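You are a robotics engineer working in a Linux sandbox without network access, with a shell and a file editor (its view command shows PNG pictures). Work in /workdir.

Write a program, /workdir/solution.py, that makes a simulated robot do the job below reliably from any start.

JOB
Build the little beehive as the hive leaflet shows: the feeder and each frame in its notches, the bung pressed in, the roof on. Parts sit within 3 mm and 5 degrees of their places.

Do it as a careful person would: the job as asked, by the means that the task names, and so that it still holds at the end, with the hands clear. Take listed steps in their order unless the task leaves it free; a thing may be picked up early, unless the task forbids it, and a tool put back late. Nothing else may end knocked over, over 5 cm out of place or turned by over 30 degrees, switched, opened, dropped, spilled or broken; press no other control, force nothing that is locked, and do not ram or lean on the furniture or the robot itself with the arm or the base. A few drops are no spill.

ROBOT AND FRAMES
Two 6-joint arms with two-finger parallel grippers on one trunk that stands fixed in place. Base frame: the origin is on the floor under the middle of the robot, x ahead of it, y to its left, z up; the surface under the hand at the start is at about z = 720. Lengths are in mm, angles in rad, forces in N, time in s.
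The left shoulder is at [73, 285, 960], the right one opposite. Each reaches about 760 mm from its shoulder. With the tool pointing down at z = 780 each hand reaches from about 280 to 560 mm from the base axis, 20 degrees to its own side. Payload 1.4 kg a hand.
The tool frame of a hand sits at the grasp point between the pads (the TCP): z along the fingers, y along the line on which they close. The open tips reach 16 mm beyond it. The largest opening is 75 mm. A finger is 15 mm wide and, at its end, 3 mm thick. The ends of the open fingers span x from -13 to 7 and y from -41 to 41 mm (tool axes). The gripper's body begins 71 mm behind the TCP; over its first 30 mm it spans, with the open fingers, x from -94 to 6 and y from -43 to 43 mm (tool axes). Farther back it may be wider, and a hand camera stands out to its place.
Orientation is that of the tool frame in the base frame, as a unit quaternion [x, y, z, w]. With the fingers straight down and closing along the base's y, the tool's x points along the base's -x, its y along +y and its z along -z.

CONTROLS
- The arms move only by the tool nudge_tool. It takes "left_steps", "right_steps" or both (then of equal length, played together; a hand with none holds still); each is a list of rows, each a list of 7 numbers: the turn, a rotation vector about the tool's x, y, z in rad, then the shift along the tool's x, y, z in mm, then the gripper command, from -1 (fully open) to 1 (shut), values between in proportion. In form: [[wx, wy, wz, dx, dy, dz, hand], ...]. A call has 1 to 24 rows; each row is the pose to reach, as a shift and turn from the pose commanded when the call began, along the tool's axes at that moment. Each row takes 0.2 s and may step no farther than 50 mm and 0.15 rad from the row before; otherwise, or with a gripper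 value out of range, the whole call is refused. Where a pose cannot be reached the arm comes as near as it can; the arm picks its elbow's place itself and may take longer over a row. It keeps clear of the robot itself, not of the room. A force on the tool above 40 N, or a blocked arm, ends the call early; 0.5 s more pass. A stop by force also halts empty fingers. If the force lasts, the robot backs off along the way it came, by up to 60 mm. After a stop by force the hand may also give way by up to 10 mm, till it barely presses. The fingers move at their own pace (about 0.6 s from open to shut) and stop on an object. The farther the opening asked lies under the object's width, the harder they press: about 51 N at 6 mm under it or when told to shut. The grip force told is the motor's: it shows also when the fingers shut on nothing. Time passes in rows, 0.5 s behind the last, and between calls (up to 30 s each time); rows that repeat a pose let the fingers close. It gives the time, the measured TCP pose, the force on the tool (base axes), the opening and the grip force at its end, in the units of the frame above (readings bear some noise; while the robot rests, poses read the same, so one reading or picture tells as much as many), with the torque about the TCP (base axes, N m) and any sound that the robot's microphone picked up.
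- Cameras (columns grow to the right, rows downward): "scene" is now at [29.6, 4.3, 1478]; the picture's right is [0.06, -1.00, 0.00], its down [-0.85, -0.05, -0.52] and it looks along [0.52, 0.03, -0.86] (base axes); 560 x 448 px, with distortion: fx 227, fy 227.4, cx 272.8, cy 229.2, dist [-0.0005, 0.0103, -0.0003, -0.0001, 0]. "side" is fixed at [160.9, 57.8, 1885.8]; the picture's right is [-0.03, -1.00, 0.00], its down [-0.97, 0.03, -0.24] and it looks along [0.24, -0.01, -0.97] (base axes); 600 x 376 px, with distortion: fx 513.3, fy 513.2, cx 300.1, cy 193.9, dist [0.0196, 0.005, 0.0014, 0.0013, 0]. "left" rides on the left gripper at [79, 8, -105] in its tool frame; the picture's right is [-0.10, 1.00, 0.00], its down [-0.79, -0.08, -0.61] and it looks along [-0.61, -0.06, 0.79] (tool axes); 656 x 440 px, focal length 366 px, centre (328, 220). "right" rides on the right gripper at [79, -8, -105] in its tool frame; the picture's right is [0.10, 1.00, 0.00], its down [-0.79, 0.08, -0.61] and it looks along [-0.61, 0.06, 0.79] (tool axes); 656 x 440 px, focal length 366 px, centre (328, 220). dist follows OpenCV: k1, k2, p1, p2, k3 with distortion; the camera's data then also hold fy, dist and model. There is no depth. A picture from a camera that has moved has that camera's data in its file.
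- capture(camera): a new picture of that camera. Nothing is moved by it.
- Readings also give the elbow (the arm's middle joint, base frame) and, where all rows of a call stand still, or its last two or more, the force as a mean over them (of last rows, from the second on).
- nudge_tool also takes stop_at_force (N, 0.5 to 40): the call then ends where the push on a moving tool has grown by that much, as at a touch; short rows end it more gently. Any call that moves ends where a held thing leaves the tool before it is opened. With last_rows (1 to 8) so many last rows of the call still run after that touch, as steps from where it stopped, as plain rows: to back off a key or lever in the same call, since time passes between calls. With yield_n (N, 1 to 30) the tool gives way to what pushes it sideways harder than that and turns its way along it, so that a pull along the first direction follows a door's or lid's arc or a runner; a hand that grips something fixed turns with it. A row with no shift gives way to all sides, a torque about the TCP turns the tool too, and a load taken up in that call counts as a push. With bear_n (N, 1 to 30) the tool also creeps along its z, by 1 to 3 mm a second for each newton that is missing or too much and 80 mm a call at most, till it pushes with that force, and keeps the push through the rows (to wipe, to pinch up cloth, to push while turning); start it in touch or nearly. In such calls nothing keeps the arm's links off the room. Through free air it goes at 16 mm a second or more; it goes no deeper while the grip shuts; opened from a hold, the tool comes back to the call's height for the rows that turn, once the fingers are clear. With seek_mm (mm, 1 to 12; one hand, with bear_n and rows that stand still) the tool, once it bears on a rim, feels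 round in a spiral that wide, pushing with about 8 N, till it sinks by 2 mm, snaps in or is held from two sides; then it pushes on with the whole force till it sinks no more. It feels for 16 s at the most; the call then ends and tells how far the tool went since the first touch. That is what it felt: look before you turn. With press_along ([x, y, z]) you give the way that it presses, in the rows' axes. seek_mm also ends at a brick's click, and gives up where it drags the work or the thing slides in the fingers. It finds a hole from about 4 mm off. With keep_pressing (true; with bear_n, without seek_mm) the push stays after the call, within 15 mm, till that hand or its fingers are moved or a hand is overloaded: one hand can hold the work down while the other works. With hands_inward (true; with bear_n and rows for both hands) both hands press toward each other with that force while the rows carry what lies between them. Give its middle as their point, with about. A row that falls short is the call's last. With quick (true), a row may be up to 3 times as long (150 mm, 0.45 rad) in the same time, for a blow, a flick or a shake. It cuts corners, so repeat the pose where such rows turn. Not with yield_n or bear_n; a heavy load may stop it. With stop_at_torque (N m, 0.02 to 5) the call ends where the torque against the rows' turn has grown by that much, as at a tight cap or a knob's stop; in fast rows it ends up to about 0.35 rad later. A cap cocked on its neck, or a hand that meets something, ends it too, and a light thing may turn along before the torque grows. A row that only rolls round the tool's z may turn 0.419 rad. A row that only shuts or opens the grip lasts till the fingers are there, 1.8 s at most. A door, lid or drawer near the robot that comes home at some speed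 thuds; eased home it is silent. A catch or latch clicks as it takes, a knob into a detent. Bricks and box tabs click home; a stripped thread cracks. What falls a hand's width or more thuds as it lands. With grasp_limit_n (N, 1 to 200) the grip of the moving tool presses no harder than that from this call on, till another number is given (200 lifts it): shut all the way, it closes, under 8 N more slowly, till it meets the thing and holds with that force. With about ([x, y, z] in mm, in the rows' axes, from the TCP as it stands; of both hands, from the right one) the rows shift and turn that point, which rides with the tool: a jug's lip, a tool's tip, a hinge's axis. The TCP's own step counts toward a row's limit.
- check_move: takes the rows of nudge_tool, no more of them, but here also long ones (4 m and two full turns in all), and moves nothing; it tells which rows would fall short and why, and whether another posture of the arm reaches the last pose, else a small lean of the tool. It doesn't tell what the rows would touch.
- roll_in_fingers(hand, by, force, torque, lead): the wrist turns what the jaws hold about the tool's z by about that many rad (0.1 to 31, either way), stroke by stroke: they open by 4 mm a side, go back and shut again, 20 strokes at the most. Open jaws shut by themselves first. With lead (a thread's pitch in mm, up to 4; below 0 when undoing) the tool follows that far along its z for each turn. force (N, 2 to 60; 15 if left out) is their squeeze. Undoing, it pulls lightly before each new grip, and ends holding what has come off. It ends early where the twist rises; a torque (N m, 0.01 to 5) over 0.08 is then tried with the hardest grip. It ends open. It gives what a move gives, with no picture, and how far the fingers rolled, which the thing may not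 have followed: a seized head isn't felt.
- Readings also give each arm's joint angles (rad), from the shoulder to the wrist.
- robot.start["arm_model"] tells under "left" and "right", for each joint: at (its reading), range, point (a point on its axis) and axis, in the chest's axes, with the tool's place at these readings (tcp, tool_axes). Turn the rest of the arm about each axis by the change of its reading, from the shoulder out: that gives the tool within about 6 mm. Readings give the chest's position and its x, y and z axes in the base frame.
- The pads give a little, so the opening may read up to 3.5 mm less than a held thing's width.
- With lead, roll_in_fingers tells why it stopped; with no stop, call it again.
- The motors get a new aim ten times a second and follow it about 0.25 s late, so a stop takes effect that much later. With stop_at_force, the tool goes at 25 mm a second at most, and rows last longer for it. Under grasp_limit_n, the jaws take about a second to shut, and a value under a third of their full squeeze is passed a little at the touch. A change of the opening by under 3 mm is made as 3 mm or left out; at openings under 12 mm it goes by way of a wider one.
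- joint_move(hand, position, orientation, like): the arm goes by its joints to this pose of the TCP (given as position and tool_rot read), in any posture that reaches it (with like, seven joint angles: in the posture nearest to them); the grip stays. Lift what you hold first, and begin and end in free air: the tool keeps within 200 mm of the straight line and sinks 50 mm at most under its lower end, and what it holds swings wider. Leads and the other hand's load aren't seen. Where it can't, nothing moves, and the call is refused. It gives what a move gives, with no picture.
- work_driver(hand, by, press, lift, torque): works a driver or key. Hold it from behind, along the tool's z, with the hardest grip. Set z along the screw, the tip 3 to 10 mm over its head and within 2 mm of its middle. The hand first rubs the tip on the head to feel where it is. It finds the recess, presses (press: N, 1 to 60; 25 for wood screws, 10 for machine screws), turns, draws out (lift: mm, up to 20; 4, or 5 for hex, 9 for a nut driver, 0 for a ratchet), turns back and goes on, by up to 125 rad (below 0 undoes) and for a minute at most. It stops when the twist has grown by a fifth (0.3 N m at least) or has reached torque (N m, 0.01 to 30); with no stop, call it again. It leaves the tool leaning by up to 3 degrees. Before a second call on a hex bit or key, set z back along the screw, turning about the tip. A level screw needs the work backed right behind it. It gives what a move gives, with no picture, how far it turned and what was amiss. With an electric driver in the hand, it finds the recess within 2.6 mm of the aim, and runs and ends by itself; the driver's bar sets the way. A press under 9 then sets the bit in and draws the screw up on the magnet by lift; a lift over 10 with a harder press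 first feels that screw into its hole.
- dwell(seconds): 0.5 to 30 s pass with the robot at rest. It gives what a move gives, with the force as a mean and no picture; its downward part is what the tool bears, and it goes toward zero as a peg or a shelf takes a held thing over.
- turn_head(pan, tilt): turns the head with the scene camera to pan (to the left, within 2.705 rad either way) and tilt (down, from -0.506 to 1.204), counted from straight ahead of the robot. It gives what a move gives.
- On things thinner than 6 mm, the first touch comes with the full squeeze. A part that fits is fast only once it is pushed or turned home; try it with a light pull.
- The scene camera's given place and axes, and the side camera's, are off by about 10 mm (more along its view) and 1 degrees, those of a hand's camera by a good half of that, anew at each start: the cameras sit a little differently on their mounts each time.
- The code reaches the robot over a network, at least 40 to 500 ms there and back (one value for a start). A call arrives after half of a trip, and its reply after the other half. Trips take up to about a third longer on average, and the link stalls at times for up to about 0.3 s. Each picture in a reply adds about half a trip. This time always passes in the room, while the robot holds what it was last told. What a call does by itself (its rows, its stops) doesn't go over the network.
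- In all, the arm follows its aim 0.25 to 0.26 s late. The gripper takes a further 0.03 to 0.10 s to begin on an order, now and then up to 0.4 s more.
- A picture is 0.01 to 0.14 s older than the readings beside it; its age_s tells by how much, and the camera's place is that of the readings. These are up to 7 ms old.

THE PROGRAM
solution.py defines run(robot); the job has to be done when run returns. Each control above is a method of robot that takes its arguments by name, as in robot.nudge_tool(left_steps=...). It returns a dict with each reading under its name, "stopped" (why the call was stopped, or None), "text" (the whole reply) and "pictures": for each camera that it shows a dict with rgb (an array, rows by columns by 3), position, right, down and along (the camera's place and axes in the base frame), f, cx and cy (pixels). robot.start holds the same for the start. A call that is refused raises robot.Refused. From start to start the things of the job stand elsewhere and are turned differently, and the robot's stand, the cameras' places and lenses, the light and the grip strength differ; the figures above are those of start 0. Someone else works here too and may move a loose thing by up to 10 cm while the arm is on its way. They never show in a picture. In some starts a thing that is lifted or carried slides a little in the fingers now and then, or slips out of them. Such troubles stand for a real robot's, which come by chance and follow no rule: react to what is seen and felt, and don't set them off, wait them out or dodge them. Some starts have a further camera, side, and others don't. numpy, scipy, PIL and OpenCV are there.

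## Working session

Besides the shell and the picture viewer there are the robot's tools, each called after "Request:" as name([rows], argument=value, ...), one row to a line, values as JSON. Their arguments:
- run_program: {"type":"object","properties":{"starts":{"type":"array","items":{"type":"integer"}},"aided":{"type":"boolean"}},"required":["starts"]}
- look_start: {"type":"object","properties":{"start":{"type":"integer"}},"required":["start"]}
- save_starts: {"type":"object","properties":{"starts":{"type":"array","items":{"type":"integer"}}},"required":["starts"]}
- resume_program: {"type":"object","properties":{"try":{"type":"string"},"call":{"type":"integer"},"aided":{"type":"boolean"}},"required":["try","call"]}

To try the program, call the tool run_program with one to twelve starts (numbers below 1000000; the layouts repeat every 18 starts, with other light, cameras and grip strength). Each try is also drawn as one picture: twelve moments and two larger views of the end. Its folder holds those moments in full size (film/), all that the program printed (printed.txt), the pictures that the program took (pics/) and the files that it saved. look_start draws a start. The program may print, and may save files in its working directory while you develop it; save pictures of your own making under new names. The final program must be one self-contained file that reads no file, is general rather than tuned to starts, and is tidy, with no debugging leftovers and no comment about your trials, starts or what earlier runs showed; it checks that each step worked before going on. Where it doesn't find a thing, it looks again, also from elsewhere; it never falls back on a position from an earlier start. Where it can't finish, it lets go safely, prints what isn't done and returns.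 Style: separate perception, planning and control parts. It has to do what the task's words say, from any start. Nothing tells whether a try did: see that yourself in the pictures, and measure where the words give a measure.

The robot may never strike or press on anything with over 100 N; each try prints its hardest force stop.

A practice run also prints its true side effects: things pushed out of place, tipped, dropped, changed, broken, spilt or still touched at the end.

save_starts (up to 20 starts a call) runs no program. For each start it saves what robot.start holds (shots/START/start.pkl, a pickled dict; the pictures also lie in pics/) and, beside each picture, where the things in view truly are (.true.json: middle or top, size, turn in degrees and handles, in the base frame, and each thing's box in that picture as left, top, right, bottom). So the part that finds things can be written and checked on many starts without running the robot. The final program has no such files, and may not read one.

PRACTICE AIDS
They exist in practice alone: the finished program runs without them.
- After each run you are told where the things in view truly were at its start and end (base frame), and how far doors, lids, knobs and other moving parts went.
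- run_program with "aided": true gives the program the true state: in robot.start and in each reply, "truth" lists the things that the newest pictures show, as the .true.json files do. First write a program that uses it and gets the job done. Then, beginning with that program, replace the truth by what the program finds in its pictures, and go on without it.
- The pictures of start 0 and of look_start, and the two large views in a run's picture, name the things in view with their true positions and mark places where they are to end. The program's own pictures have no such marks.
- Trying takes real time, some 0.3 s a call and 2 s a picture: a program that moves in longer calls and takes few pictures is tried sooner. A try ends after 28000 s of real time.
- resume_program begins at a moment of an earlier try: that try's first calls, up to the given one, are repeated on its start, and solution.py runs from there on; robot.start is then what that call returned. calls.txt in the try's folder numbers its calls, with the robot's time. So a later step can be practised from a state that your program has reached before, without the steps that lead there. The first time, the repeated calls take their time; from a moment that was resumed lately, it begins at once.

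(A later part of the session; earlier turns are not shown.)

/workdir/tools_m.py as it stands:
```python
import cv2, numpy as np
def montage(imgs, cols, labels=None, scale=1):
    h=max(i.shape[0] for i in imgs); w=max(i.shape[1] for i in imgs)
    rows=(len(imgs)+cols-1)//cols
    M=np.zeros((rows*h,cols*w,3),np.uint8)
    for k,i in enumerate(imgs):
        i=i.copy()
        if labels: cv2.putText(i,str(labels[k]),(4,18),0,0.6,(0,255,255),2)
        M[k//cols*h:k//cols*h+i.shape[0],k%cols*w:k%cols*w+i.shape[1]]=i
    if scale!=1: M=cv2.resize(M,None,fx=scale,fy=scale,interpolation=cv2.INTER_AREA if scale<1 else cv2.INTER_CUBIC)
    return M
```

View /workdir/v/scene0.png

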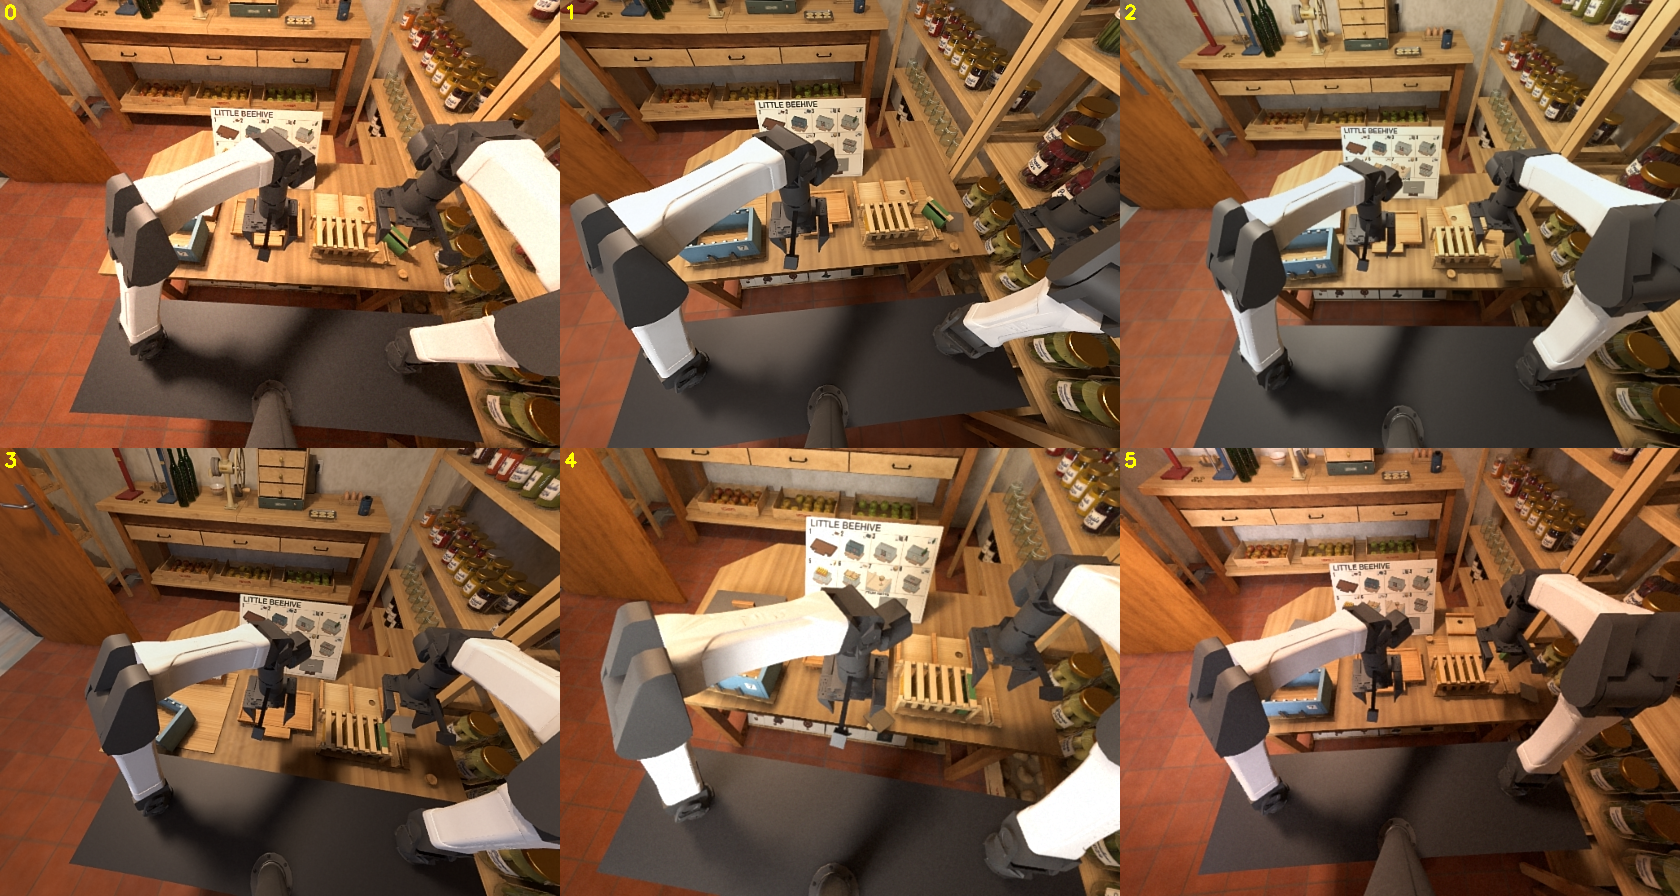

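View /workdir/v/side0.png

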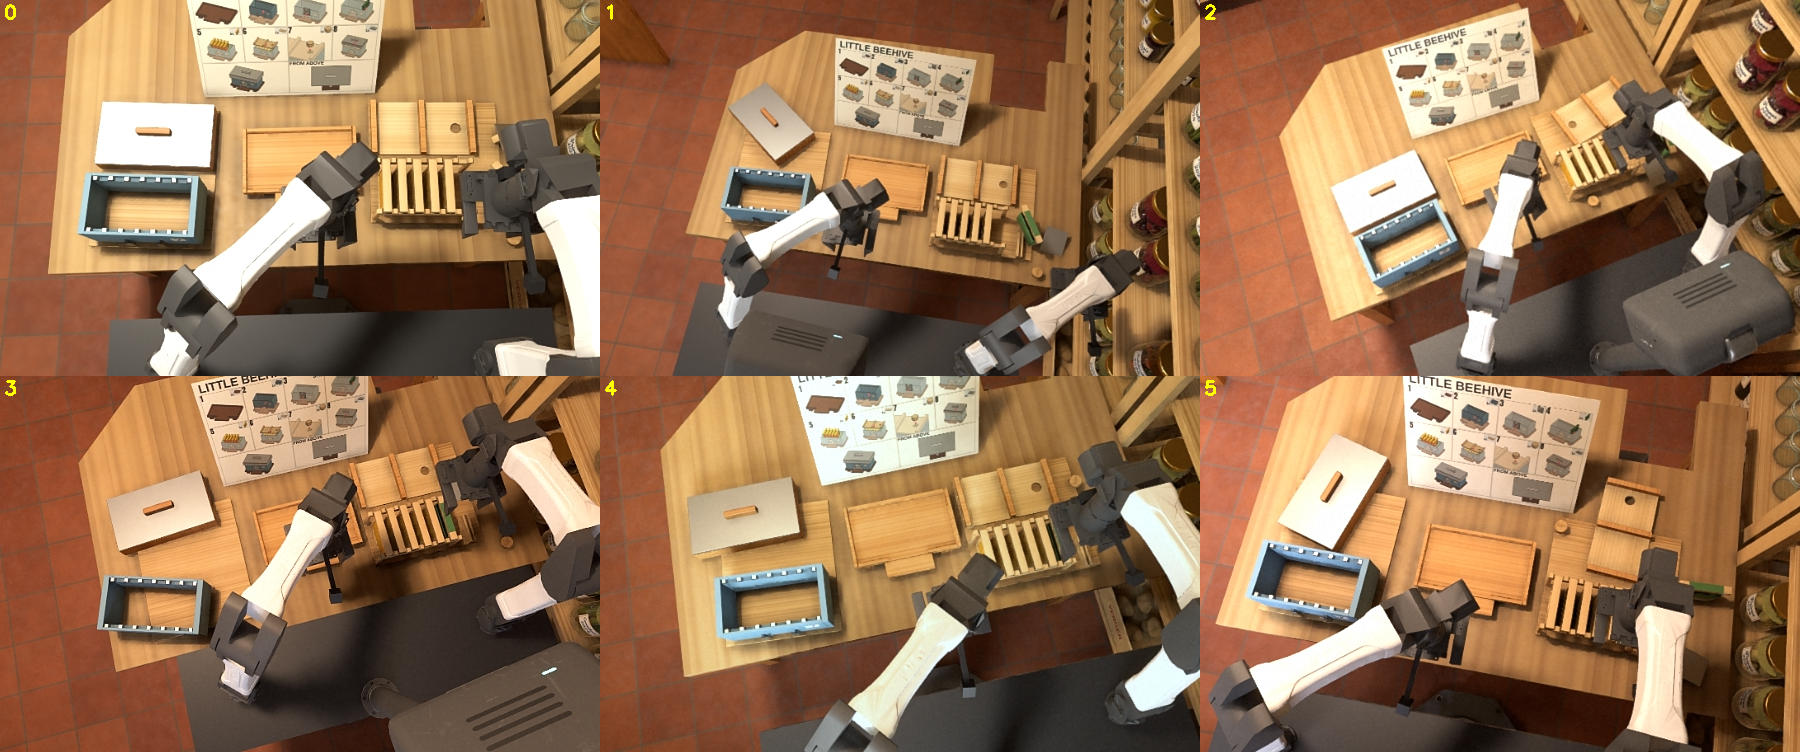

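View /workdir/v/side1.png

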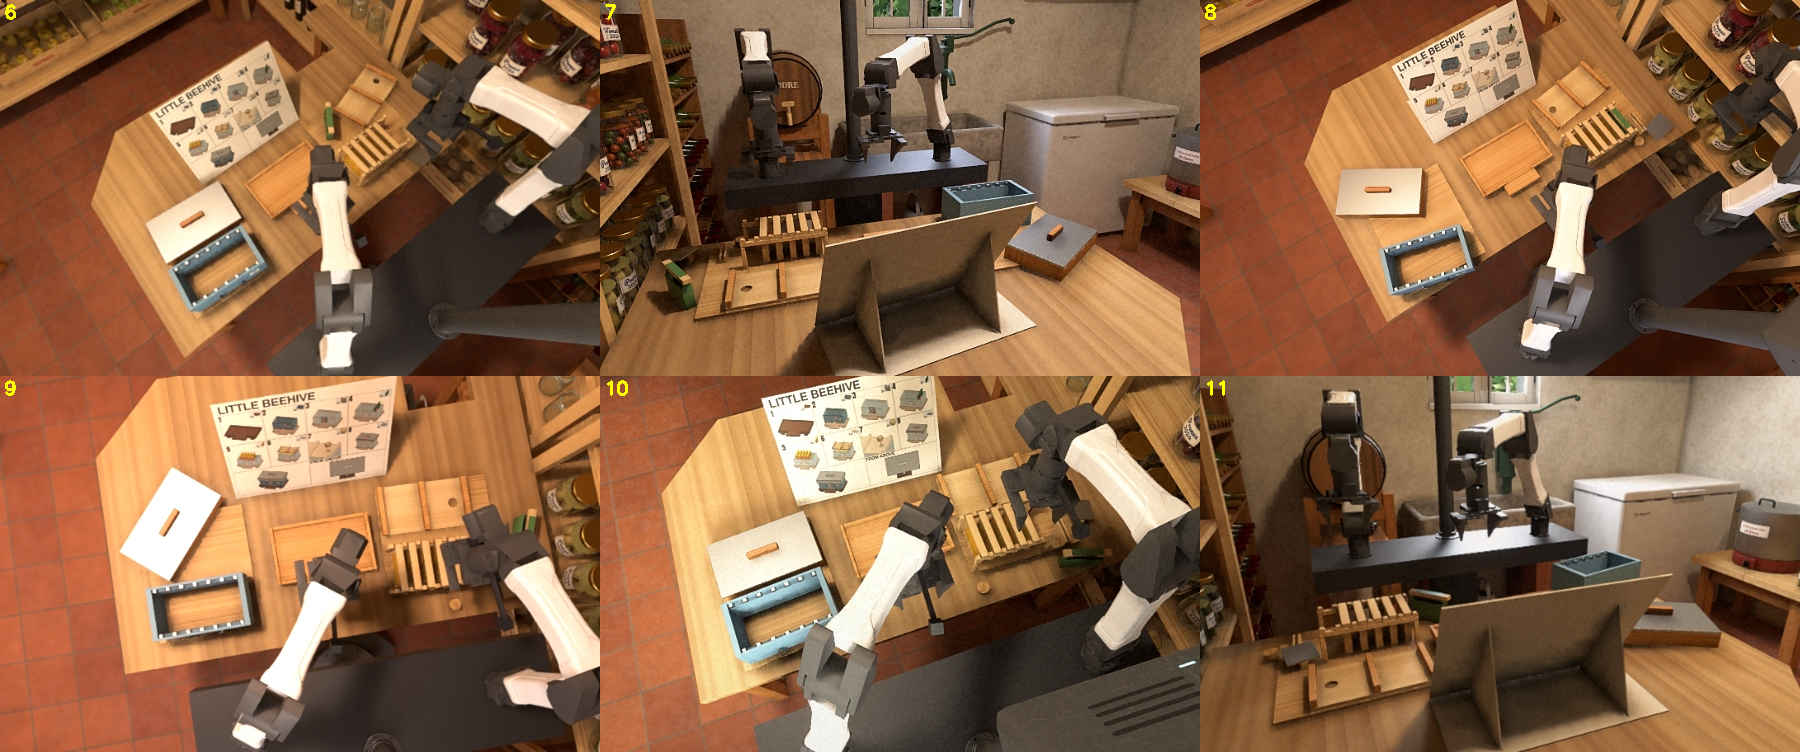

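View /workdir/v/side2.png

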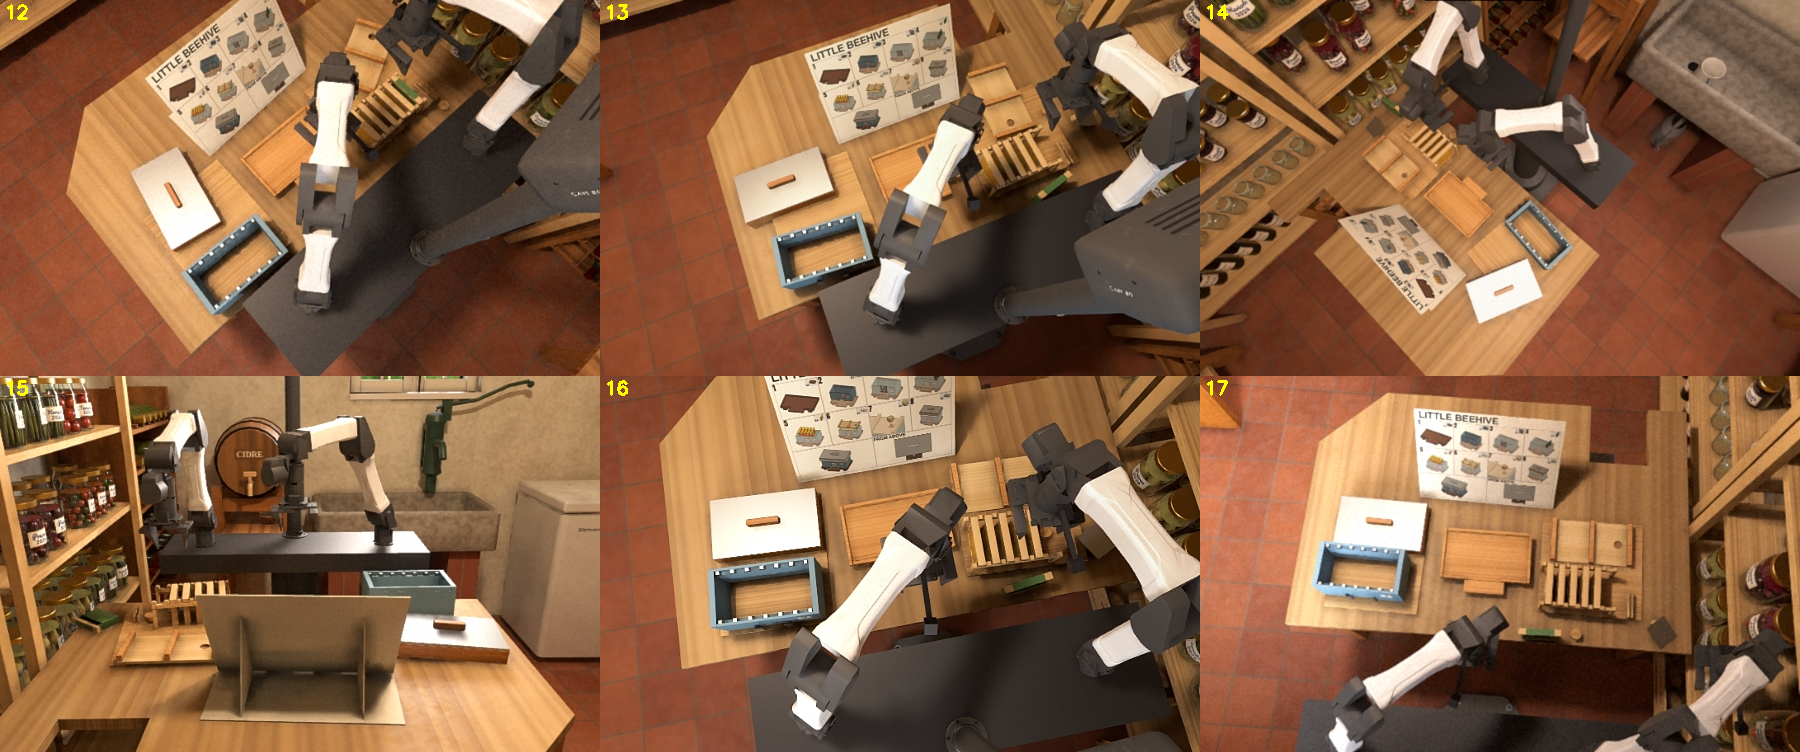

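```bash
cd /workdir; sed -n '86,400p' v/truth.txt | grep -v jar | sed 's/\.0//g' | awk '!/comb frame/ || ++n%5==1'
```

```text
-- 4
   comb frame [440, -131, 776] [18, 119, 81] -89 0 [736, 817] 
   cork bung [597, -409, 741] [32, 32, 23] 64 0 [730, 753] 
   crown board [604, -230, 743] [244, 133, 26] -89 0 [730, 756] 
   entrance slide [344, -69, 725] [66, 24, 76] -132 71 [701, 749] 
   frame board [524, -260, 767] [310, 300, 95] -89 0 [720, 815] 
   hive box [431, 377, 782] [244, 142, 105] -94 0 [730, 835] 
   hive floor [545, 50, 739] [266, 194, 38] -90 0 [720, 758] 
   hive roof [673, 427, 761] [264, 153, 66] 90 4 [720, 802] 
   syrup feeder [442, -301, 776] [24, 119, 81] -89 0 [736, 817] 
-- 5
   comb frame [442, -329, 776] [18, 119, 81] -91 0 [736, 817] 
   cork bung [646, -185, 741] [32, 32, 23] -10 0 [730, 753] 
   crown board [666, -336, 743] [244, 133, 26] -5 0 [730, 756] 
   entrance slide [371, -523, 725] [66, 24, 76] 166 71 [701, 749] 
   frame board [524, -324, 767] [310, 300, 95] -91 0 [720, 815] 
   hive box [393, 348, 782] [244, 142, 105] -91 0 [730, 835] 
   hive box board [489, 347, 725] [280, 340, 10] -91 0 [720, 730] 
   hive floor [495, 0, 739] [266, 194, 38] -90 0 [720, 758] 
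   hive roof [632, 374, 763] [264, 153, 66] 164 0 [730, 796] 
   syrup feeder [540, -517, 766] [24, 119, 81] -176 7 [719, 814] 
-- 6
   comb frame [464, -213, 776] [18, 119, 81] -89 0 [736, 817] 
   cork bung [488, -326, 741] [32, 32, 23] 117 0 [730, 753] 
   crown board [656, -378, 743] [244, 133, 26] -72 0 [730, 756] 
   entrance slide [353, -365, 725] [66, 24, 76] -79 71 [701, 749] 
   frame board [547, -275, 767] [310, 300, 95] -89 0 [720, 815] 
   hive box [448, 398, 782] [244, 142, 105] -95 0 [730, 835] 
   hive box board [544, 391, 725] [280, 340, 10] -95 0 [720, 730] 
   hive floor [545, 50, 739] [266, 194, 38] -90 0 [720, 758] 
   hive roof [634, 383, 763] [264, 153, 66] -95 0 [730, 796] 
   syrup feeder [639, -183, 770] [24, 119, 81] -124 0 [730, 811] 
-- 7
   comb frame [358, -326, 776] [18, 119, 81] -90 0 [736, 817] 
   cork bung [262, -397, 731] [32, 32, 23] 51 0 [720, 743] 
   crown board [520, -290, 743] [244, 133, 26] -90 0 [730, 756] 
   entrance slide [302, -547, 725] [66, 24, 76] 146 71 [701, 749] 
   frame board [440, -320, 767] [310, 300, 95] -90 0 [720, 815] 
   hive box [337, 337, 782] [244, 142, 105] -89 0 [730, 835] 
   hive box board [434, 339, 725] [280, 340, 10] -89 0 [720, 730] 
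   hive floor [445, 0, 739] [266, 194, 38] -90 0 [720, 758] 
   hive roof [559, 428, 760] [264, 153, 66] 123 4 [720, 799] 
   syrup feeder [496, -513, 760] [24, 119, 81] 120 0 [720, 801] 
-- 8
   comb frame [455, -149, 776] [18, 119, 81] -88 0 [736, 817] 
   cork bung [380, -362, 733] [32, 32, 23] 3 7 [719, 746] 
   crown board [643, -265, 743] [244, 133, 26] 99 0 [730, 756] 
   entrance slide [388, -454, 728] [66, 24, 76] 15 75 [701, 756] 
   hive box [398, 427, 782] [244, 142, 105] -104 0 [730, 835] 
   hive roof [677, 453, 762] [264, 153, 66] 58 3 [720, 804] 
   syrup feeder [461, -318, 776] [24, 119, 81] -88 0 [736, 817] 
-- 9
   comb frame [373, -272, 776] [18, 119, 81] -92 0 [736, 817] 
   cork bung [260, -277, 731] [32, 32, 23] 112 0 [720, 743] 
   crown board [536, -241, 743] [244, 133, 26] -92 0 [730, 756] 
   entrance slide [292, -436, 728] [66, 24, 76] -84 80 [710, 747] 
   frame board [455, -268, 767] [310, 300, 95] -92 0 [720, 815] 
   hive box [359, 386, 782] [244, 142, 105] -90 0 [730, 835] 
   hive box board [456, 386, 725] [280, 340, 10] -90 0 [720, 730] 
   hive floor [445, 50, 739] [266, 194, 38] -90 0 [720, 758] 
   hive leaflet [740, 50, 853] [420, 193, 265] -90 0 [720, 985] 
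   hive roof [594, 437, 763] [264, 153, 66] -40 0 [730, 796] 
   syrup feeder [416, -481, 760] [24, 119, 81] -110 0 [720, 801] 
-- 10
   comb frame [423, -317, 776] [18, 119, 81] -92 0 [736, 817] 
   cork bung [312, -166, 731] [32, 32, 23] 59 0 [720, 743] 
   crown board [586, -286, 743] [244, 133, 26] -92 0 [730, 756] 
   entrance slide [433, -500, 725] [66, 24, 76] -112 71 [701, 749] 
   frame board [505, -314, 767] [310, 300, 95] -92 0 [720, 815] 
   hive box [388, 327, 782] [244, 142, 105] -86 0 [730, 835] 
   hive box board [485, 333, 725] [280, 340, 10] -86 0 [720, 730] 
   hive floor [495, 0, 739] [266, 194, 38] -90 0 [720, 758] 
   hive roof [574, 339, 763] [264, 153, 66] -86 0 [730, 796] 
   syrup feeder [299, -429, 760] [24, 119, 81] 162 0 [720, 801] 
-- 11
   comb frame [358, -376, 776] [18, 119, 81] -90 0 [736, 817] 
   cork bung [339, -539, 733] [32, 32, 23] 98 7 [719, 746] 
   crown board [520, -340, 743] [244, 133, 26] -90 0 [730, 756] 
   entrance slide [391, -477, 743] [66, 24, 76] 102 92 [730, 756] 
   frame board [440, -370, 767] [310, 300, 95] -90 0 [720, 815] 
   hive box [323, 353, 782] [244, 142, 105] -78 0 [730, 835] 
   hive box board [428, 282, 725] [280, 340, 10] -90 0 [720, 730] 
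   hive floor [445, -50, 739] [266, 194, 38] -90 0 [720, 758] 
   hive roof [579, 358, 762] [264, 153, 66] -114 3 [720, 803] 
   syrup feeder [283, -154, 760] [24, 119, 81] 134 0 [720, 801] 
-- 12
   comb frame [308, -276, 776] [18, 119, 81] -90 0 [736, 817] 
   cork bung [210, -401, 731] [32, 32, 23] 104 0 [720, 743] 
   crown board [498, -340, 743] [244, 133, 26] -63 0 [730, 756] 
   entrance slide [470, -136, 735] [66, 24, 76] -73 71 [711, 759] 
   frame board [390, -270, 767] [310, 300, 95] -90 0 [720, 815] 
   hive box [260, 382, 782] [244, 142, 105] 88 0 [730, 835] 
   hive box board [380, 370, 725] [280, 340, 10] -90 0 [720, 730] 
   hive floor [395, 50, 739] [266, 194, 38] -90 0 [720, 758] 
   hive leaflet [682, 38, 853] [420, 193, 265] -87 0 [720, 985] 
   hive roof [524, 394, 763] [264, 153, 66] 170 0 [730, 796] 
   syrup feeder [308, -310, 776] [24, 119, 81] -90 0 [736, 817] 
-- 13
   comb frame [311, -133, 776] [18, 119, 81] -89 0 [736, 817] 
   cork bung [438, -397, 741] [32, 32, 23] 119 0 [730, 753] 
   crown board [527, -281, 743] [244, 133, 26] 177 0 [730, 756] 
   entrance slide [380, -504, 725] [66, 24, 76] 167 71 [701, 749] 
   frame board [396, -261, 767] [310, 300, 95] -89 0 [720, 815] 
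   hive box [263, 393, 782] [244, 142, 105] -95 0 [730, 835] 
   hive box board [384, 374, 725] [280, 340, 10] -90 0 [720, 730] 
   hive floor [395, 50, 739] [266, 194, 38] -90 0 [720, 758] 
   hive leaflet [684, 42, 853] [420, 193, 265] -89 0 [720, 985] 
   hive roof [505, 443, 761] [264, 153, 66] -91 4 [720, 803] 
   syrup feeder [201, -277, 760] [24, 119, 81] -165 0 [720, 801] 
-- 14
   comb frame [408, -326, 776] [18, 119, 81] -90 0 [736, 817] 
   cork bung [307, -246, 731] [32, 32, 23] 152 0 [720, 743] 
   crown board [585, -350, 743] [244, 133, 26] 90 0 [730, 756] 
   entrance slide [515, -541, 725] [66, 24, 76] -95 71 [701, 749] 
   frame board [490, -320, 767] [310, 300, 95] -90 0 [720, 815] 
   hive box [391, 333, 782] [244, 142, 105] -97 0 [730, 835] 
   hive box board [487, 322, 725] [280, 340, 10] -97 0 [720, 730] 
   hive floor [495, 0, 739] [266, 194, 38] -90 0 [720, 758] 
   hive roof [641, 375, 763] [264, 153, 66] -26 0 [730, 796] 
   syrup feeder [399, -542, 760] [24, 119, 81] -172 0 [720, 801] 
-- 15
   comb frame [344, -210, 776] [18, 119, 81] -81 0 [736, 817] 
   cork bung [382, -414, 741] [32, 32, 23] -105 0 [730, 753] 
   crown board [547, -315, 743] [244, 133, 26] 92 0 [730, 756] 
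   entrance slide [279, -357, 728] [66, 24, 76] -74 80 [710, 747] 
   frame board [446, -325, 767] [310, 300, 95] -81 0 [720, 815] 
   hive box [326, 328, 782] [244, 142, 105] -89 0 [730, 835] 
   hive box board [423, 330, 725] [280, 340, 10] -89 0 [720, 730] 
   hive floor [445, 0, 739] [266, 194, 38] -90 0 [720, 758] 
   hive roof [533, 395, 762] [264, 153, 66] -95 4 [720, 805] 
   syrup feeder [370, -572, 732] [24, 119, 81] 126 90 [720, 744] 
-- 16
   comb frame [368, -265, 776] [18, 119, 81] -93 0 [736, 817] 
   cork bung [380, -315, 741] [32, 32, 23] 38 0 [730, 753] 
   crown board [531, -238, 743] [244, 133, 26] -93 0 [730, 756] 
   entrance slide [334, -441, 728] [66, 24, 76] -65 80 [710, 747] 
   frame board [450, -263, 767] [310, 300, 95] -93 0 [720, 815] 
   hive box [343, 382, 782] [244, 142, 105] -94 0 [730, 835] 
   hive floor [445, 50, 739] [266, 194, 38] -90 0 [720, 758] 
   hive roof [530, 370, 763] [264, 153, 66] -94 0 [730, 796] 
   syrup feeder [257, -227, 760] [24, 119, 81] 7 0 [720, 801] 
-- 17
   comb frame [526, -324, 776] [18, 119, 81] -91 0 [736, 817] 
   cork bung [400, -279, 731] [32, 32, 23] 177 0 [720, 743] 
   crown board [684, -315, 743] [244, 133, 26] -91 0 [730, 756] 
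   entrance slide [427, -527, 725] [66, 24, 76] 130 71 [701, 749] 
   hive box [525, 353, 782] [244, 142, 105] -92 0 [730, 835] 
   hive roof [687, 326, 763] [264, 153, 66] -91 0 [730, 796] 
   syrup feeder [389, -170, 760] [24, 119, 81] -178 0 [720, 801] 
```

```bash
cd /workdir; cat > lib0.py <<'E'
import numpy as np, cv2, pickle, time
from scipy.spatial.transform import Rotation as Rot
DOWN=np.array([[-1.,0,0],[0,1,0],[0,0,-1]])
def Rz(a): return Rot.from_euler('z',a,degrees=True).as_matrix()
def Ry(a): return Rot.from_euler('y',a,degrees=True).as_matrix()
def Rx(a): return Rot.from_euler('x',a,degrees=True).as_matrix()
class Bot:
    def __init__(s,robot):
        s.r=robot; s.last=robot.start
        s.cmd={h:s.meas(h) for h in ('left','right')}
        s.grip={'left':-1.,'right':-1.}
        s.n=0
    def meas(s,h):
        return np.array(s.last[h+'_position'],float),Rot.from_quat(s.last[h+'_tool_rot']).as_matrix()
    def go(s,h,p,R=None,grip=None,step=40,astep=0.13,**kw):
        p=np.array(p,float)
        if grip is not None: s.grip[h]=grip
        while True:
            p0,R0=s.cmd[h]
            if R is None: R=R0
            d=R0.T@(p-p0); w=Rot.from_matrix(R0.T@R).as_rotvec()
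            n=max(1,int(np.ceil(max(np.linalg.norm(d)/step,np.linalg.norm(w)/astep))))
            m=min(n,24)
            rows=[[*map(float,w*k/n),*map(float,d*k/n),s.grip[h]] for k in range(1,m+1)]
            s.last=s.r.nudge_tool(**{h+'_steps':rows},**kw)
            s.cmd[h]=(p0+R0@d*m/n,R0@Rot.from_rotvec(w*m/n).as_matrix())
            if s.last['stopped']:
                print('STOP',s.last['stopped']); s.cmd[h]=s.meas(h); break
            if m==n: break
        pm,Rm=s.meas(h)
        print(h,'cmd',s.cmd[h][0].round(1),'err',(pm-s.cmd[h][0]).round(1),np.degrees(Rot.from_matrix(Rm@s.cmd[h][1].T).as_rotvec()).round(1),'F',s.last[h+'_force'],'q',s.last[h+'_joint angles'],'pics',list(s.last.get('pictures',{})))
        return s.last
    def shot(s,cam,name):
        r=s.r.capture(camera=cam)
        pickle.dump(r,open(name+'.pkl','wb'))
        cv2.imwrite(name+'.png',r['pictures'][cam]['rgb'][...,::-1])
        return r
E
cat lib0.py > solution.py; cat >> solution.py <<'E'
def run(robot):
    b=Bot(robot)
    print(robot.start.get('truth'))
    r=b.go('left',[330,60,1000],Ry(-35)@DOWN)
    print(r['text'])
    print(r.keys())
    b.go('left',[480,50,930],Ry(-105)@DOWN)
    r=b.shot('left','leaf0')
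    print(r['text'])
    b.go('left',[560,130,900],Ry(-105)@DOWN)
    b.shot('left','leaf1')
    b.go('left',[560,-20,900],Ry(-105)@DOWN)
    b.shot('left','leaf2')
    b.go('left',[560,-20,960],Ry(-105)@DOWN)
    b.shot('left','leaf3')
    b.go('left',[560,130,960],Ry(-105)@DOWN)
    b.shot('left','leaf4')
E
```

```text
(no output)
```

Request:
look_start(start=3)

```text
t: 0.0
left_position: [267.5, 52.8, 953.0]
left_tool_rot: [0.002, 1.0, -0.004, 0.0]
left_force: [-0.7, -0.1, 1.2]
left_wrist_torque: [0.02, -0.02, -0.02]
left_width: 75.0
left_grasp_force: 0.1
left_joint angles: [0.775, 0.307, 0.0, 1.576, 1.251, 1.564, 0.771]
left_elbow: [130.9, 230.1, 1212.1]
right_position: [314.2, -285.3, 952.0]
right_tool_rot: [0.0, 1.0, 0.003, 0.0]
right_force: [0.0, -0.5, 0.0]
right_wrist_torque: [0.0, -0.08, -0.02]
right_width: 75.0
right_grasp_force: 0.1
right_joint angles: [0.045, 0.106, 0.0, 1.824, 1.211, 1.564, 0.045]
right_elbow: [108.1, -298.1, 1222.1]
chest position: [-0.2, 0.1, 960.0]
chest axes: [[1.0, 0.0, 0.0], [0.0, 1.0, 0.0], [0.0, 0.0, 1.0]]
head pan, tilt: [0.143, 0.955]
pictures: runs/002_start3/pics/000_scene.png, runs/002_start3/pics/000_right.png, runs/002_start3/pics/000_left.png, runs/002_start3/pics/000_side.png
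```

```bash
cd /workdir; cat lib0.py > solution.py; cat >> solution.py <<'E'
def run(robot):
    b=Bot(robot)
    print(robot.start.get('truth'))
    r=b.go('left',[330,60,1000],Ry(-35)@DOWN)
    print(r['text'])
    print(r.keys())
    R=Ry(-48)@DOWN
    b.go('left',[560,50,920],R)
    r=b.shot('left','leaf0')
    print(r['text'])
    k=1
    for p in [[690,190,920],[690,90,920],[690,0,920],[690,-70,920],[670,-70,860],[670,0,860],[670,90,860],[670,190,860],[640,130,820],[640,-30,820]]:
        b.go('left',p,R)
        b.shot('left','leaf%d'%k); k+=1
E
```

```text
(no output)
```

Request:
run_program(starts=[0], aided=true)

```text
start 0: the program ran to its end; ended at 20 s after 23 calls; force stops 0; side effects: none; picture: runs/003_start0/film.png
truly, at the start (base frame, mm): hive box middle [395.0, 395.0, 782.0], turned -93.0 degrees; entrance slide middle [560.0, -445.0, 731.0], turned -170.0 degrees; comb frame middle [431.0, -137.0, 776.0], turned -92.0 degrees; comb frame middle [430.0, -171.0, 776.0], turned -92.0 degrees; comb frame middle [429.0, -205.0, 776.0], turned -92.0 degrees; comb frame middle [428.0, -239.0, 776.0], turned -92.0 degrees; comb frame middle [427.0, -273.0, 776.0], turned -92.0 degrees; syrup feeder middle [429.0, -413.0, 770.0], turned -54.0 degrees; crown board middle [590.0, -242.0, 743.0], turned -92.0 degrees; hive roof middle [581.0, 384.0, 763.0], turned -93.0 degrees; cork bung middle [319.0, -428.0, 731.0], turned 175.0 degrees; hive floor middle [495.0, 50.0, 739.0], turned -90.0 degrees; frame board middle [509.0, -270.0, 767.0], turned -92.0 degrees; bottled plums jar middle [313.0, -670.0, 1003.0], turned -176.0 degrees; bottled plums jar middle [436.0, -670.0, 1003.0], turned 168.0 degrees
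truly, at the end (base frame, mm): hive box middle [395.0, 395.0, 782.0], turned -93.0 degrees; entrance slide middle [560.0, -445.0, 731.0], turned -170.0 degrees; comb frame middle [431.0, -137.0, 776.0], turned -92.0 degrees; comb frame middle [430.0, -171.0, 776.0], turned -92.0 degrees; comb frame middle [429.0, -205.0, 776.0], turned -92.0 degrees; comb frame middle [428.0, -239.0, 776.0], turned -92.0 degrees; comb frame middle [427.0, -273.0, 776.0], turned -92.0 degrees; syrup feeder middle [429.0, -413.0, 770.0], turned -54.0 degrees; crown board middle [590.0, -242.0, 743.0], turned -92.0 degrees; hive roof middle [581.0, 384.0, 763.0], turned -93.0 degrees; cork bung middle [319.0, -428.0, 731.0], turned 175.0 degrees; hive leaflet middle [787.0, 70.0, 853.0], turned -90.0 degrees; hive floor middle [495.0, 50.0, 739.0], turned -90.0 degrees; hive box board middle [491.0, 390.0, 725.0], turned -93.0 degrees; frame board middle [509.0, -270.0, 767.0], turned -92.0 degrees; bottled plums jar middle [313.0, -670.0, 1003.0], turned -176.0 degrees
0.3, 1022.5]
right_tool_rot: [0.001, 1.0, 0.001, -0.003]
right_force: [0.8, 0.9, -0.2]
right_wrist_torque: [0.01, 0.01, 0.02]
right_width: 74.9
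right_grasp_force: 0.0
right_joint angles: [0.108, 0.017, 0.0, 1.641, 1.491, 1.567, 0.108]
right_elbow: [84.0, -297.0, 1224.0]
left joints allow a turn about the tool's z of: [2.967, -1.222]
chest position: [-0.0, 0.2, 960.0]
chest axes: [[1.0, 0.0, 0.0], [0.0, 1.0, 0.0], [0.0, 0.0, 1.0]]
head pan, tilt: [0.058, 1.028]
dict_keys(['stopped', 'text', 't', 'left_position', 'left_tool_rot', 'left_force', 'left_wrist_torque', 'left_width', 'left_grasp_force', 'left_joint angles', 'left_elbow', 'right_position', 'right_tool_rot', 'right_force', 'right_wrist_torque', 'right_width', 'right_grasp_force', 'right_joint angles', 'right_elbow', "left joints allow a turn about the tool's z of", 'chest position', 'chest axes', 'head pan, tilt', 'truth', 'pictures'])
left cmd [560.  50. 920.] err [-0.6 -0.1  1. ] [ 0.1 -0.2  0. ] F [-4.8, 2.6, -1.1] q [0.553, 0.642, 0.0, 1.381, 0.36, 1.974, 0.391] pics []
taken
left cmd [690. 190. 920.] err [ 0.5 -2.5  4.2] [-0.  -0.4  0.1] F [-11.3, 2.2, -2.5] q [0.208, 0.988, 0.0, 0.777, 0.543, 1.728, 0.14] pics []
left cmd [690.  90. 920.] err [ 2.6 18.1 11.8] [-0.7 -2.2 -0.3] F [-4.1, 1.3, 1.0] q [0.342, 1.223, 0.0, 0.304, 0.766, 1.819, 0.229] pics []
left cmd [690.   0. 920.] err [-29.9 117.7 -74.8] [ 3.7 10.4 -0.2] F [-27.8, 11.6, -7.3] q [0.346, 1.292, 0.0, 0.396, 0.838, 1.822, 0.232] pics []
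left cmd [690. -70. 920.] err [-23.  181.6 -53.9] [ 2.7  7.2 -0.2] F [-31.0, 11.6, -6.6] q [0.353, 1.251, 0.0, 0.419, 0.799, 1.827, 0.237] pics []
left cmd [670. -70. 860.] err [ -4.  173.5  -6.7] [ 0.2  0.6 -0.3] F [4.5, -1.4, 1.6] q [0.367, 1.045, 0.0, 0.935, 0.368, 1.838, 0.248] pics []
left cmd [670.   0. 860.] err [ -2.5 174.   -2.2] [-0.1 -0.5  0.2] F [6.9, -2.3, -0.5] q [0.241, 0.92, 0.0, 1.168, 0.223, 1.752, 0.166] pics []
left cmd [670.  90. 860.] err [ -3.1 176.9  -7.2] [-0.   0.5  0.1] F [-3.7, 0.2, -0.7] q [0.065, 0.873, 0.0, 1.271, 0.171, 1.621, 0.045] pics []
left cmd [670. 190. 860.] err [ -1.3 175.5   7.7] [ 0.1 -0.9  0.2] F [-3.4, -1.4, 0.4] q [-0.126, 0.859, 0.0, 1.248, 0.187, 1.478, -0.082] pics []
left cmd [640. 130. 820.] err [ -4.5 176.3  -7.5] [-0.1  0.6 -0.3] F [4.8, 0.6, -1.0] q [-0.014, 0.824, 0.0, 1.538, -0.047, 1.557, -0.012] pics []
left cmd [640. -30. 820.] err [ -2.2 175.1   2.7] [-0.1 -0.4 -0.3] F [-6.5, 2.0, 0.0] q [0.309, 0.892, 0.0, 1.37, 0.058, 1.796, 0.208] pics []
```

```bash
cd /workdir; ls runs/003_start0 runs/003_start0/*/ | head -70; head -c 3500 runs/003_start0/printed.txt | tail -c 1500; cat runs/003_start0/calls.txt | cut -c1-200
```

```text
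runs/003_start0:
calls.txt
film
film.png
leaf0.pkl
leaf0.png
leaf1.pkl
leaf1.png
leaf10.pkl
leaf10.png
leaf2.pkl
leaf2.png
leaf3.pkl
leaf3.png
leaf4.pkl
leaf4.png
leaf5.pkl
leaf5.png
leaf6.pkl
leaf6.png
leaf7.pkl
leaf7.png
leaf8.pkl
leaf8.png
leaf9.pkl
leaf9.png
pics
printed.txt
solution.py

runs/003_start0/film/:
00_0s.png
01_0s.png
02_6s.png
03_6s.png
04_6s.png
05_11s.png
06_11s.png
07_17s.png
08_17s.png
09_17s.png
10_20s.png
11_20s.png

runs/003_start0/pics/:
000_left.json
000_left.png
000_right.json
000_right.png
000_scene.json
000_scene.png
000_side.json
000_side.png
003_left.json
003_left.png
006_left.json
006_left.png
008_left.json
008_left.png
010_left.json
010_left.png
012_left.json
012_left.png
015_left.json
015_left.png
017_left.json
017_left.png
019_left.json
019_left.png
021_left.json
0]}, {'name': 'bottled plums jar', 'centre': [436.0, -670.0, 1003.0], 'size': [98.0, 98.0, 166.0], 'yaw': 168.0, 'tilt': 0, 'foot_top_z': [920.0, 1086.0]}]
left cmd [ 330.   60. 1000.] err [-1.  -1.1  0.2] [ 0.3  0.4 -0. ] F [1.8, -1.2, -0.3] q [0.852, 0.07, 0.0, 1.716, 0.934, 2.012, 0.754] pics []
t: 1.8
left_position: [329.0, 58.9, 1000.2]
left_tool_rot: [0.001, 0.955, 0.002, 0.297]
left_force: [1.8, -1.2, -0.3]
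left_wrist_torque: [-0.01, 0.02, -0.04]
left_width: 74.9
left_grasp_force: 0.2
left_joint angles: [0.852, 0.07, 0.0, 1.716, 0.934, 2.012, 0.754]
left_elbow: [84.7, 271.0, 1223.0]
right_position: [286.5, -270.3, 1022.5]
right_tool_rot: [0.001, 1.0, 0.001, -0.003]
right_force: [0.8, 0.9, -0.2]
right_wrist_torque: [0.01, 0.01, 0.02]
right_width: 74.9
right_grasp_force: 0.0
right_joint angles: [0.108, 0.017, 0.0, 1.641, 1.491, 1.567, 0.108]
right_elbow: [84.0, -297.0, 1224.0]
left joints allow a turn about the tool's z of: [2.967, -1.222]
chest position: [-0.0, 0.2, 960.0]
chest axes: [[1.0, 0.0, 0.0], [0.0, 1.0, 0.0], [0.0, 0.0, 1.0]]
head pan, tilt: [0.058, 1.028]
dict_keys(['stopped', 'text', 't', 'left_position', 'left_tool_rot', 'left_force', 'left_wrist_torque', 'left_width', 'left_grasp_force', 'left_joint angles', 'left_elbow', 'right_position', 'right_tool_rot', 'right_force', 'right_wrist_torque', 'right_width', 'right_grasp_force', 'right_joint angles', 'right_elbow', "left joints allow a turn about the tool's z of", 'chest position', 'chest axes', 'head pan,1 1.8 s nudge_tool
2 3.9 s nudge_tool
3 4.1 s capture
4 5.9 s nudge_tool
5 6.1 s capture
6 7.5 s nudge_tool
7 7.7 s capture
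8 8.7 s nudge_tool
9 8.9 s capture
10 9.9 s nudge_tool
11 10.1 s capture
12 11.3 s nudge_tool
13 11.5 s capture
14 12.8 s nudge_tool
15 12.9 s capture
16 14.4 s nudge_tool
17 14.6 s capture
18 16.0 s nudge_tool
19 16.2 s capture
20 17.4 s nudge_tool
21 17.6 s capture
22 19.2 s nudge_tool
23 19.4 s capture
```

View /workdir/runs/003_start0/film.png

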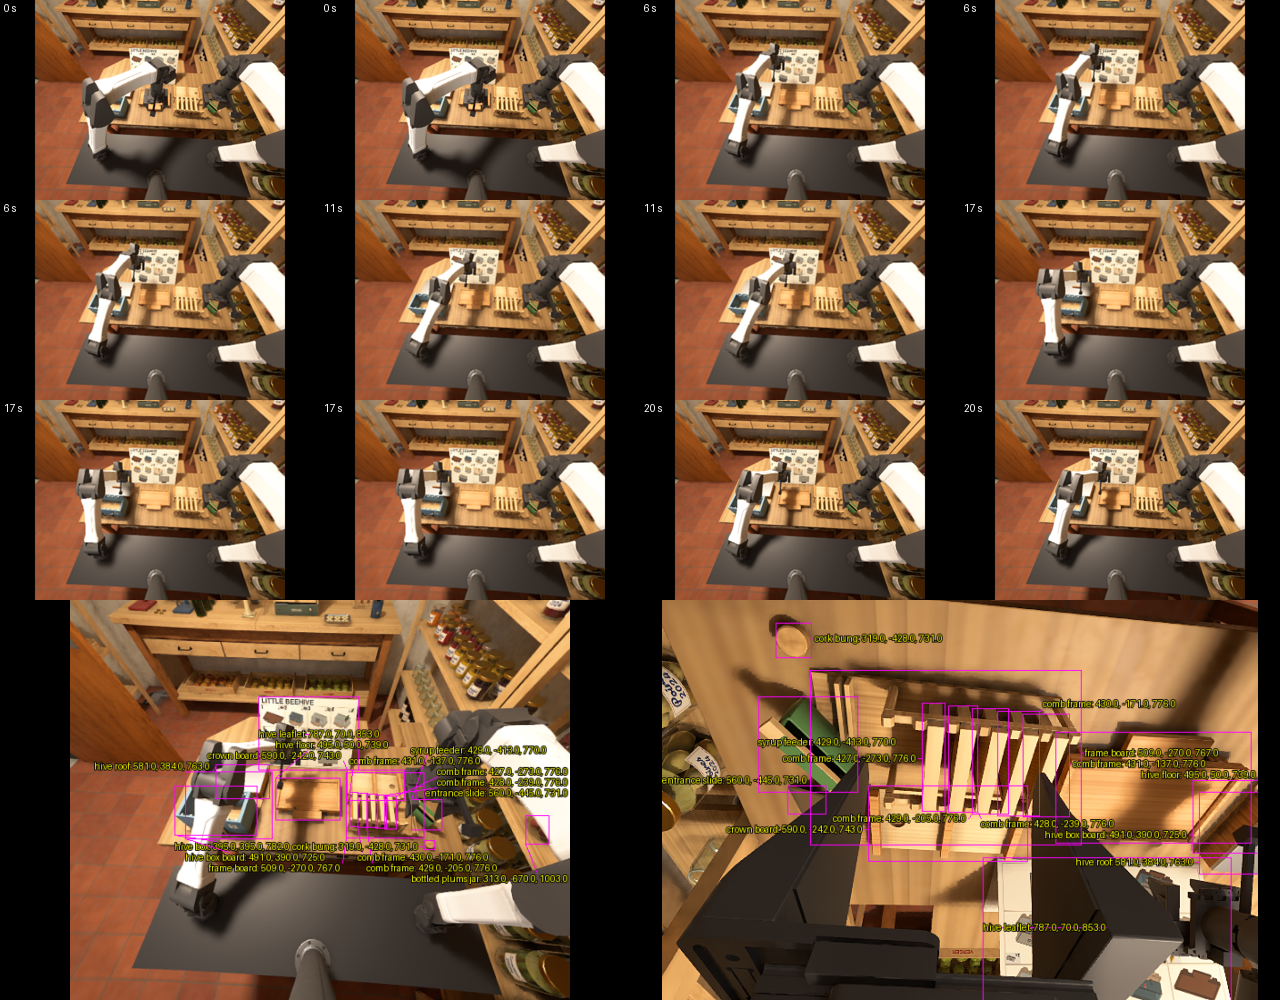

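```bash
cd /workdir; python3 -c "
from tools_m import *
I=[cv2.imread(f'runs/003_start0/leaf{i}.png')[::-1,::-1] for i in [0,1,2,3,5,10]]
cv2.imwrite('v/a.png',montage(I,3))
cv2.imwrite('v/b.png',cv2.resize(I[0],None,fx=2.5,fy=2.5,interpolation=cv2.INTER_CUBIC))
"
```

```text
(no output)
```

View /workdir/v/a.png

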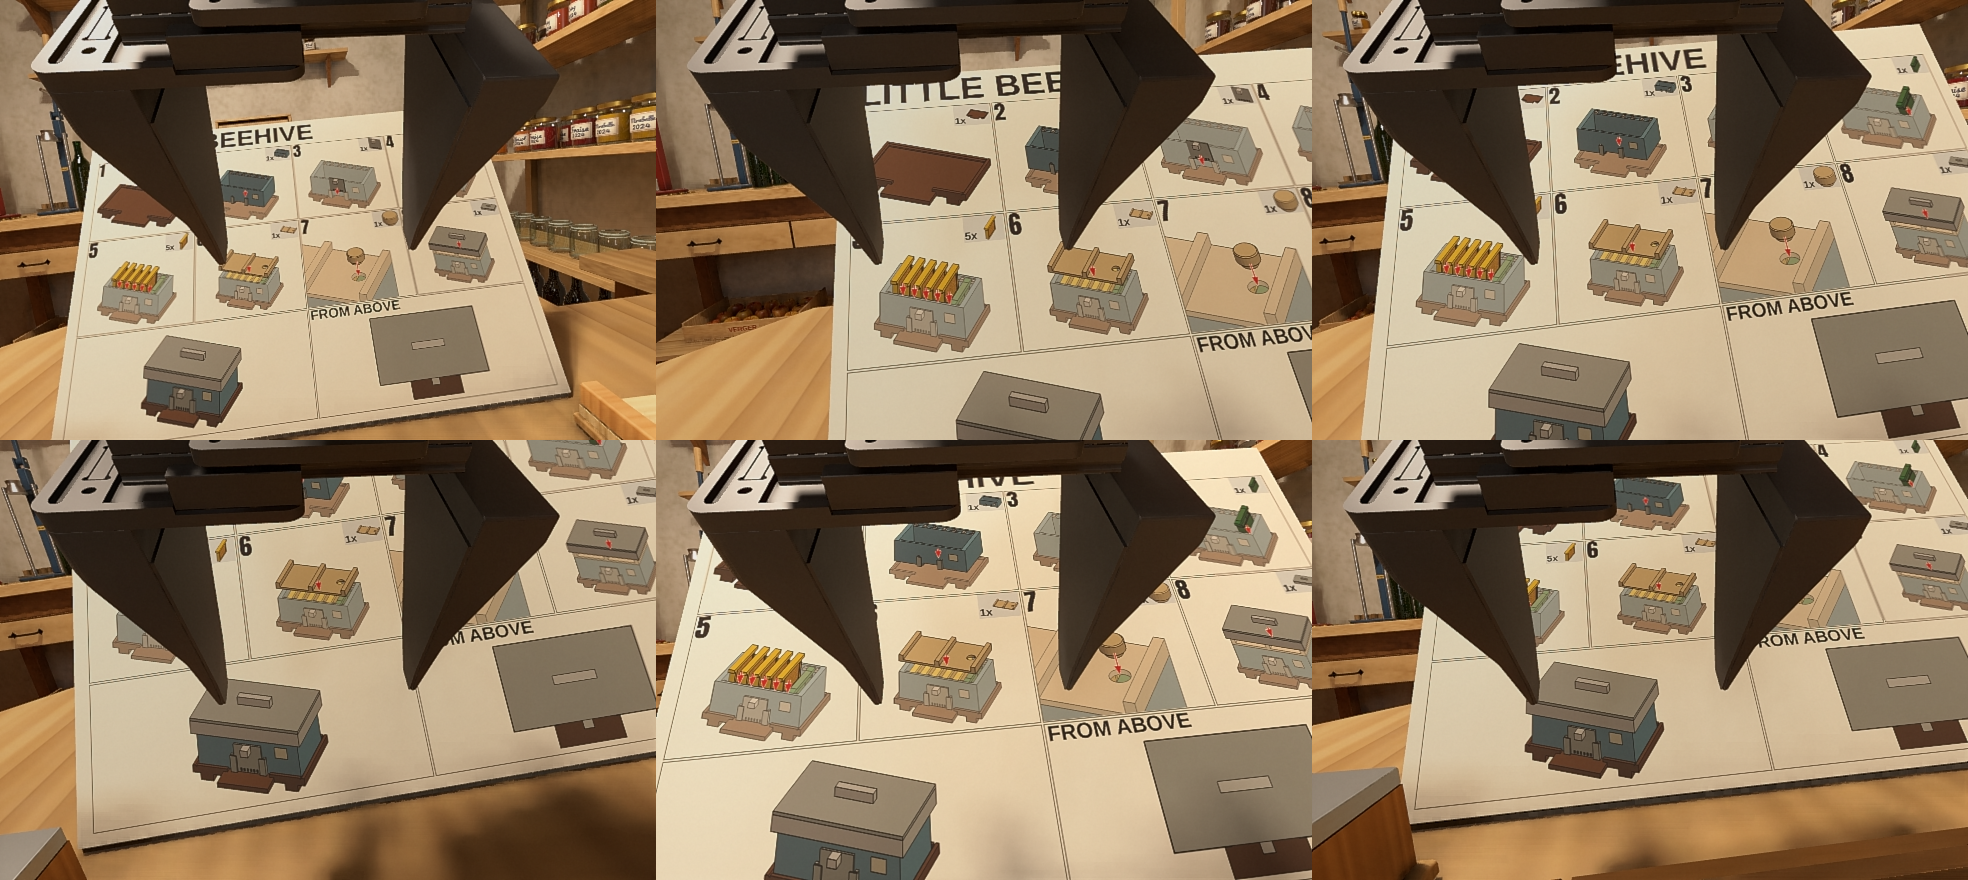

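```bash
cd /workdir; python3 -c "
from tools_m import *
I={i:cv2.imread(f'runs/003_start0/leaf{i}.png')[::-1,::-1] for i in range(11)}
def c(i,x,y,r=75): 
    x=min(max(x,r),656-r);y=min(max(y,r),440-r)
    return cv2.resize(I[i][y-r:y+r,x-r:x+r],(600,600),interpolation=cv2.INTER_LANCZOS4)
cv2.imwrite('v/a.png',montage([c(2,305,135),c(1,555,140),c(2,560,110),c(1,275,290),c(3,255,300,85),c(2,470,260)],3))
"
```

```text
(no output)
```

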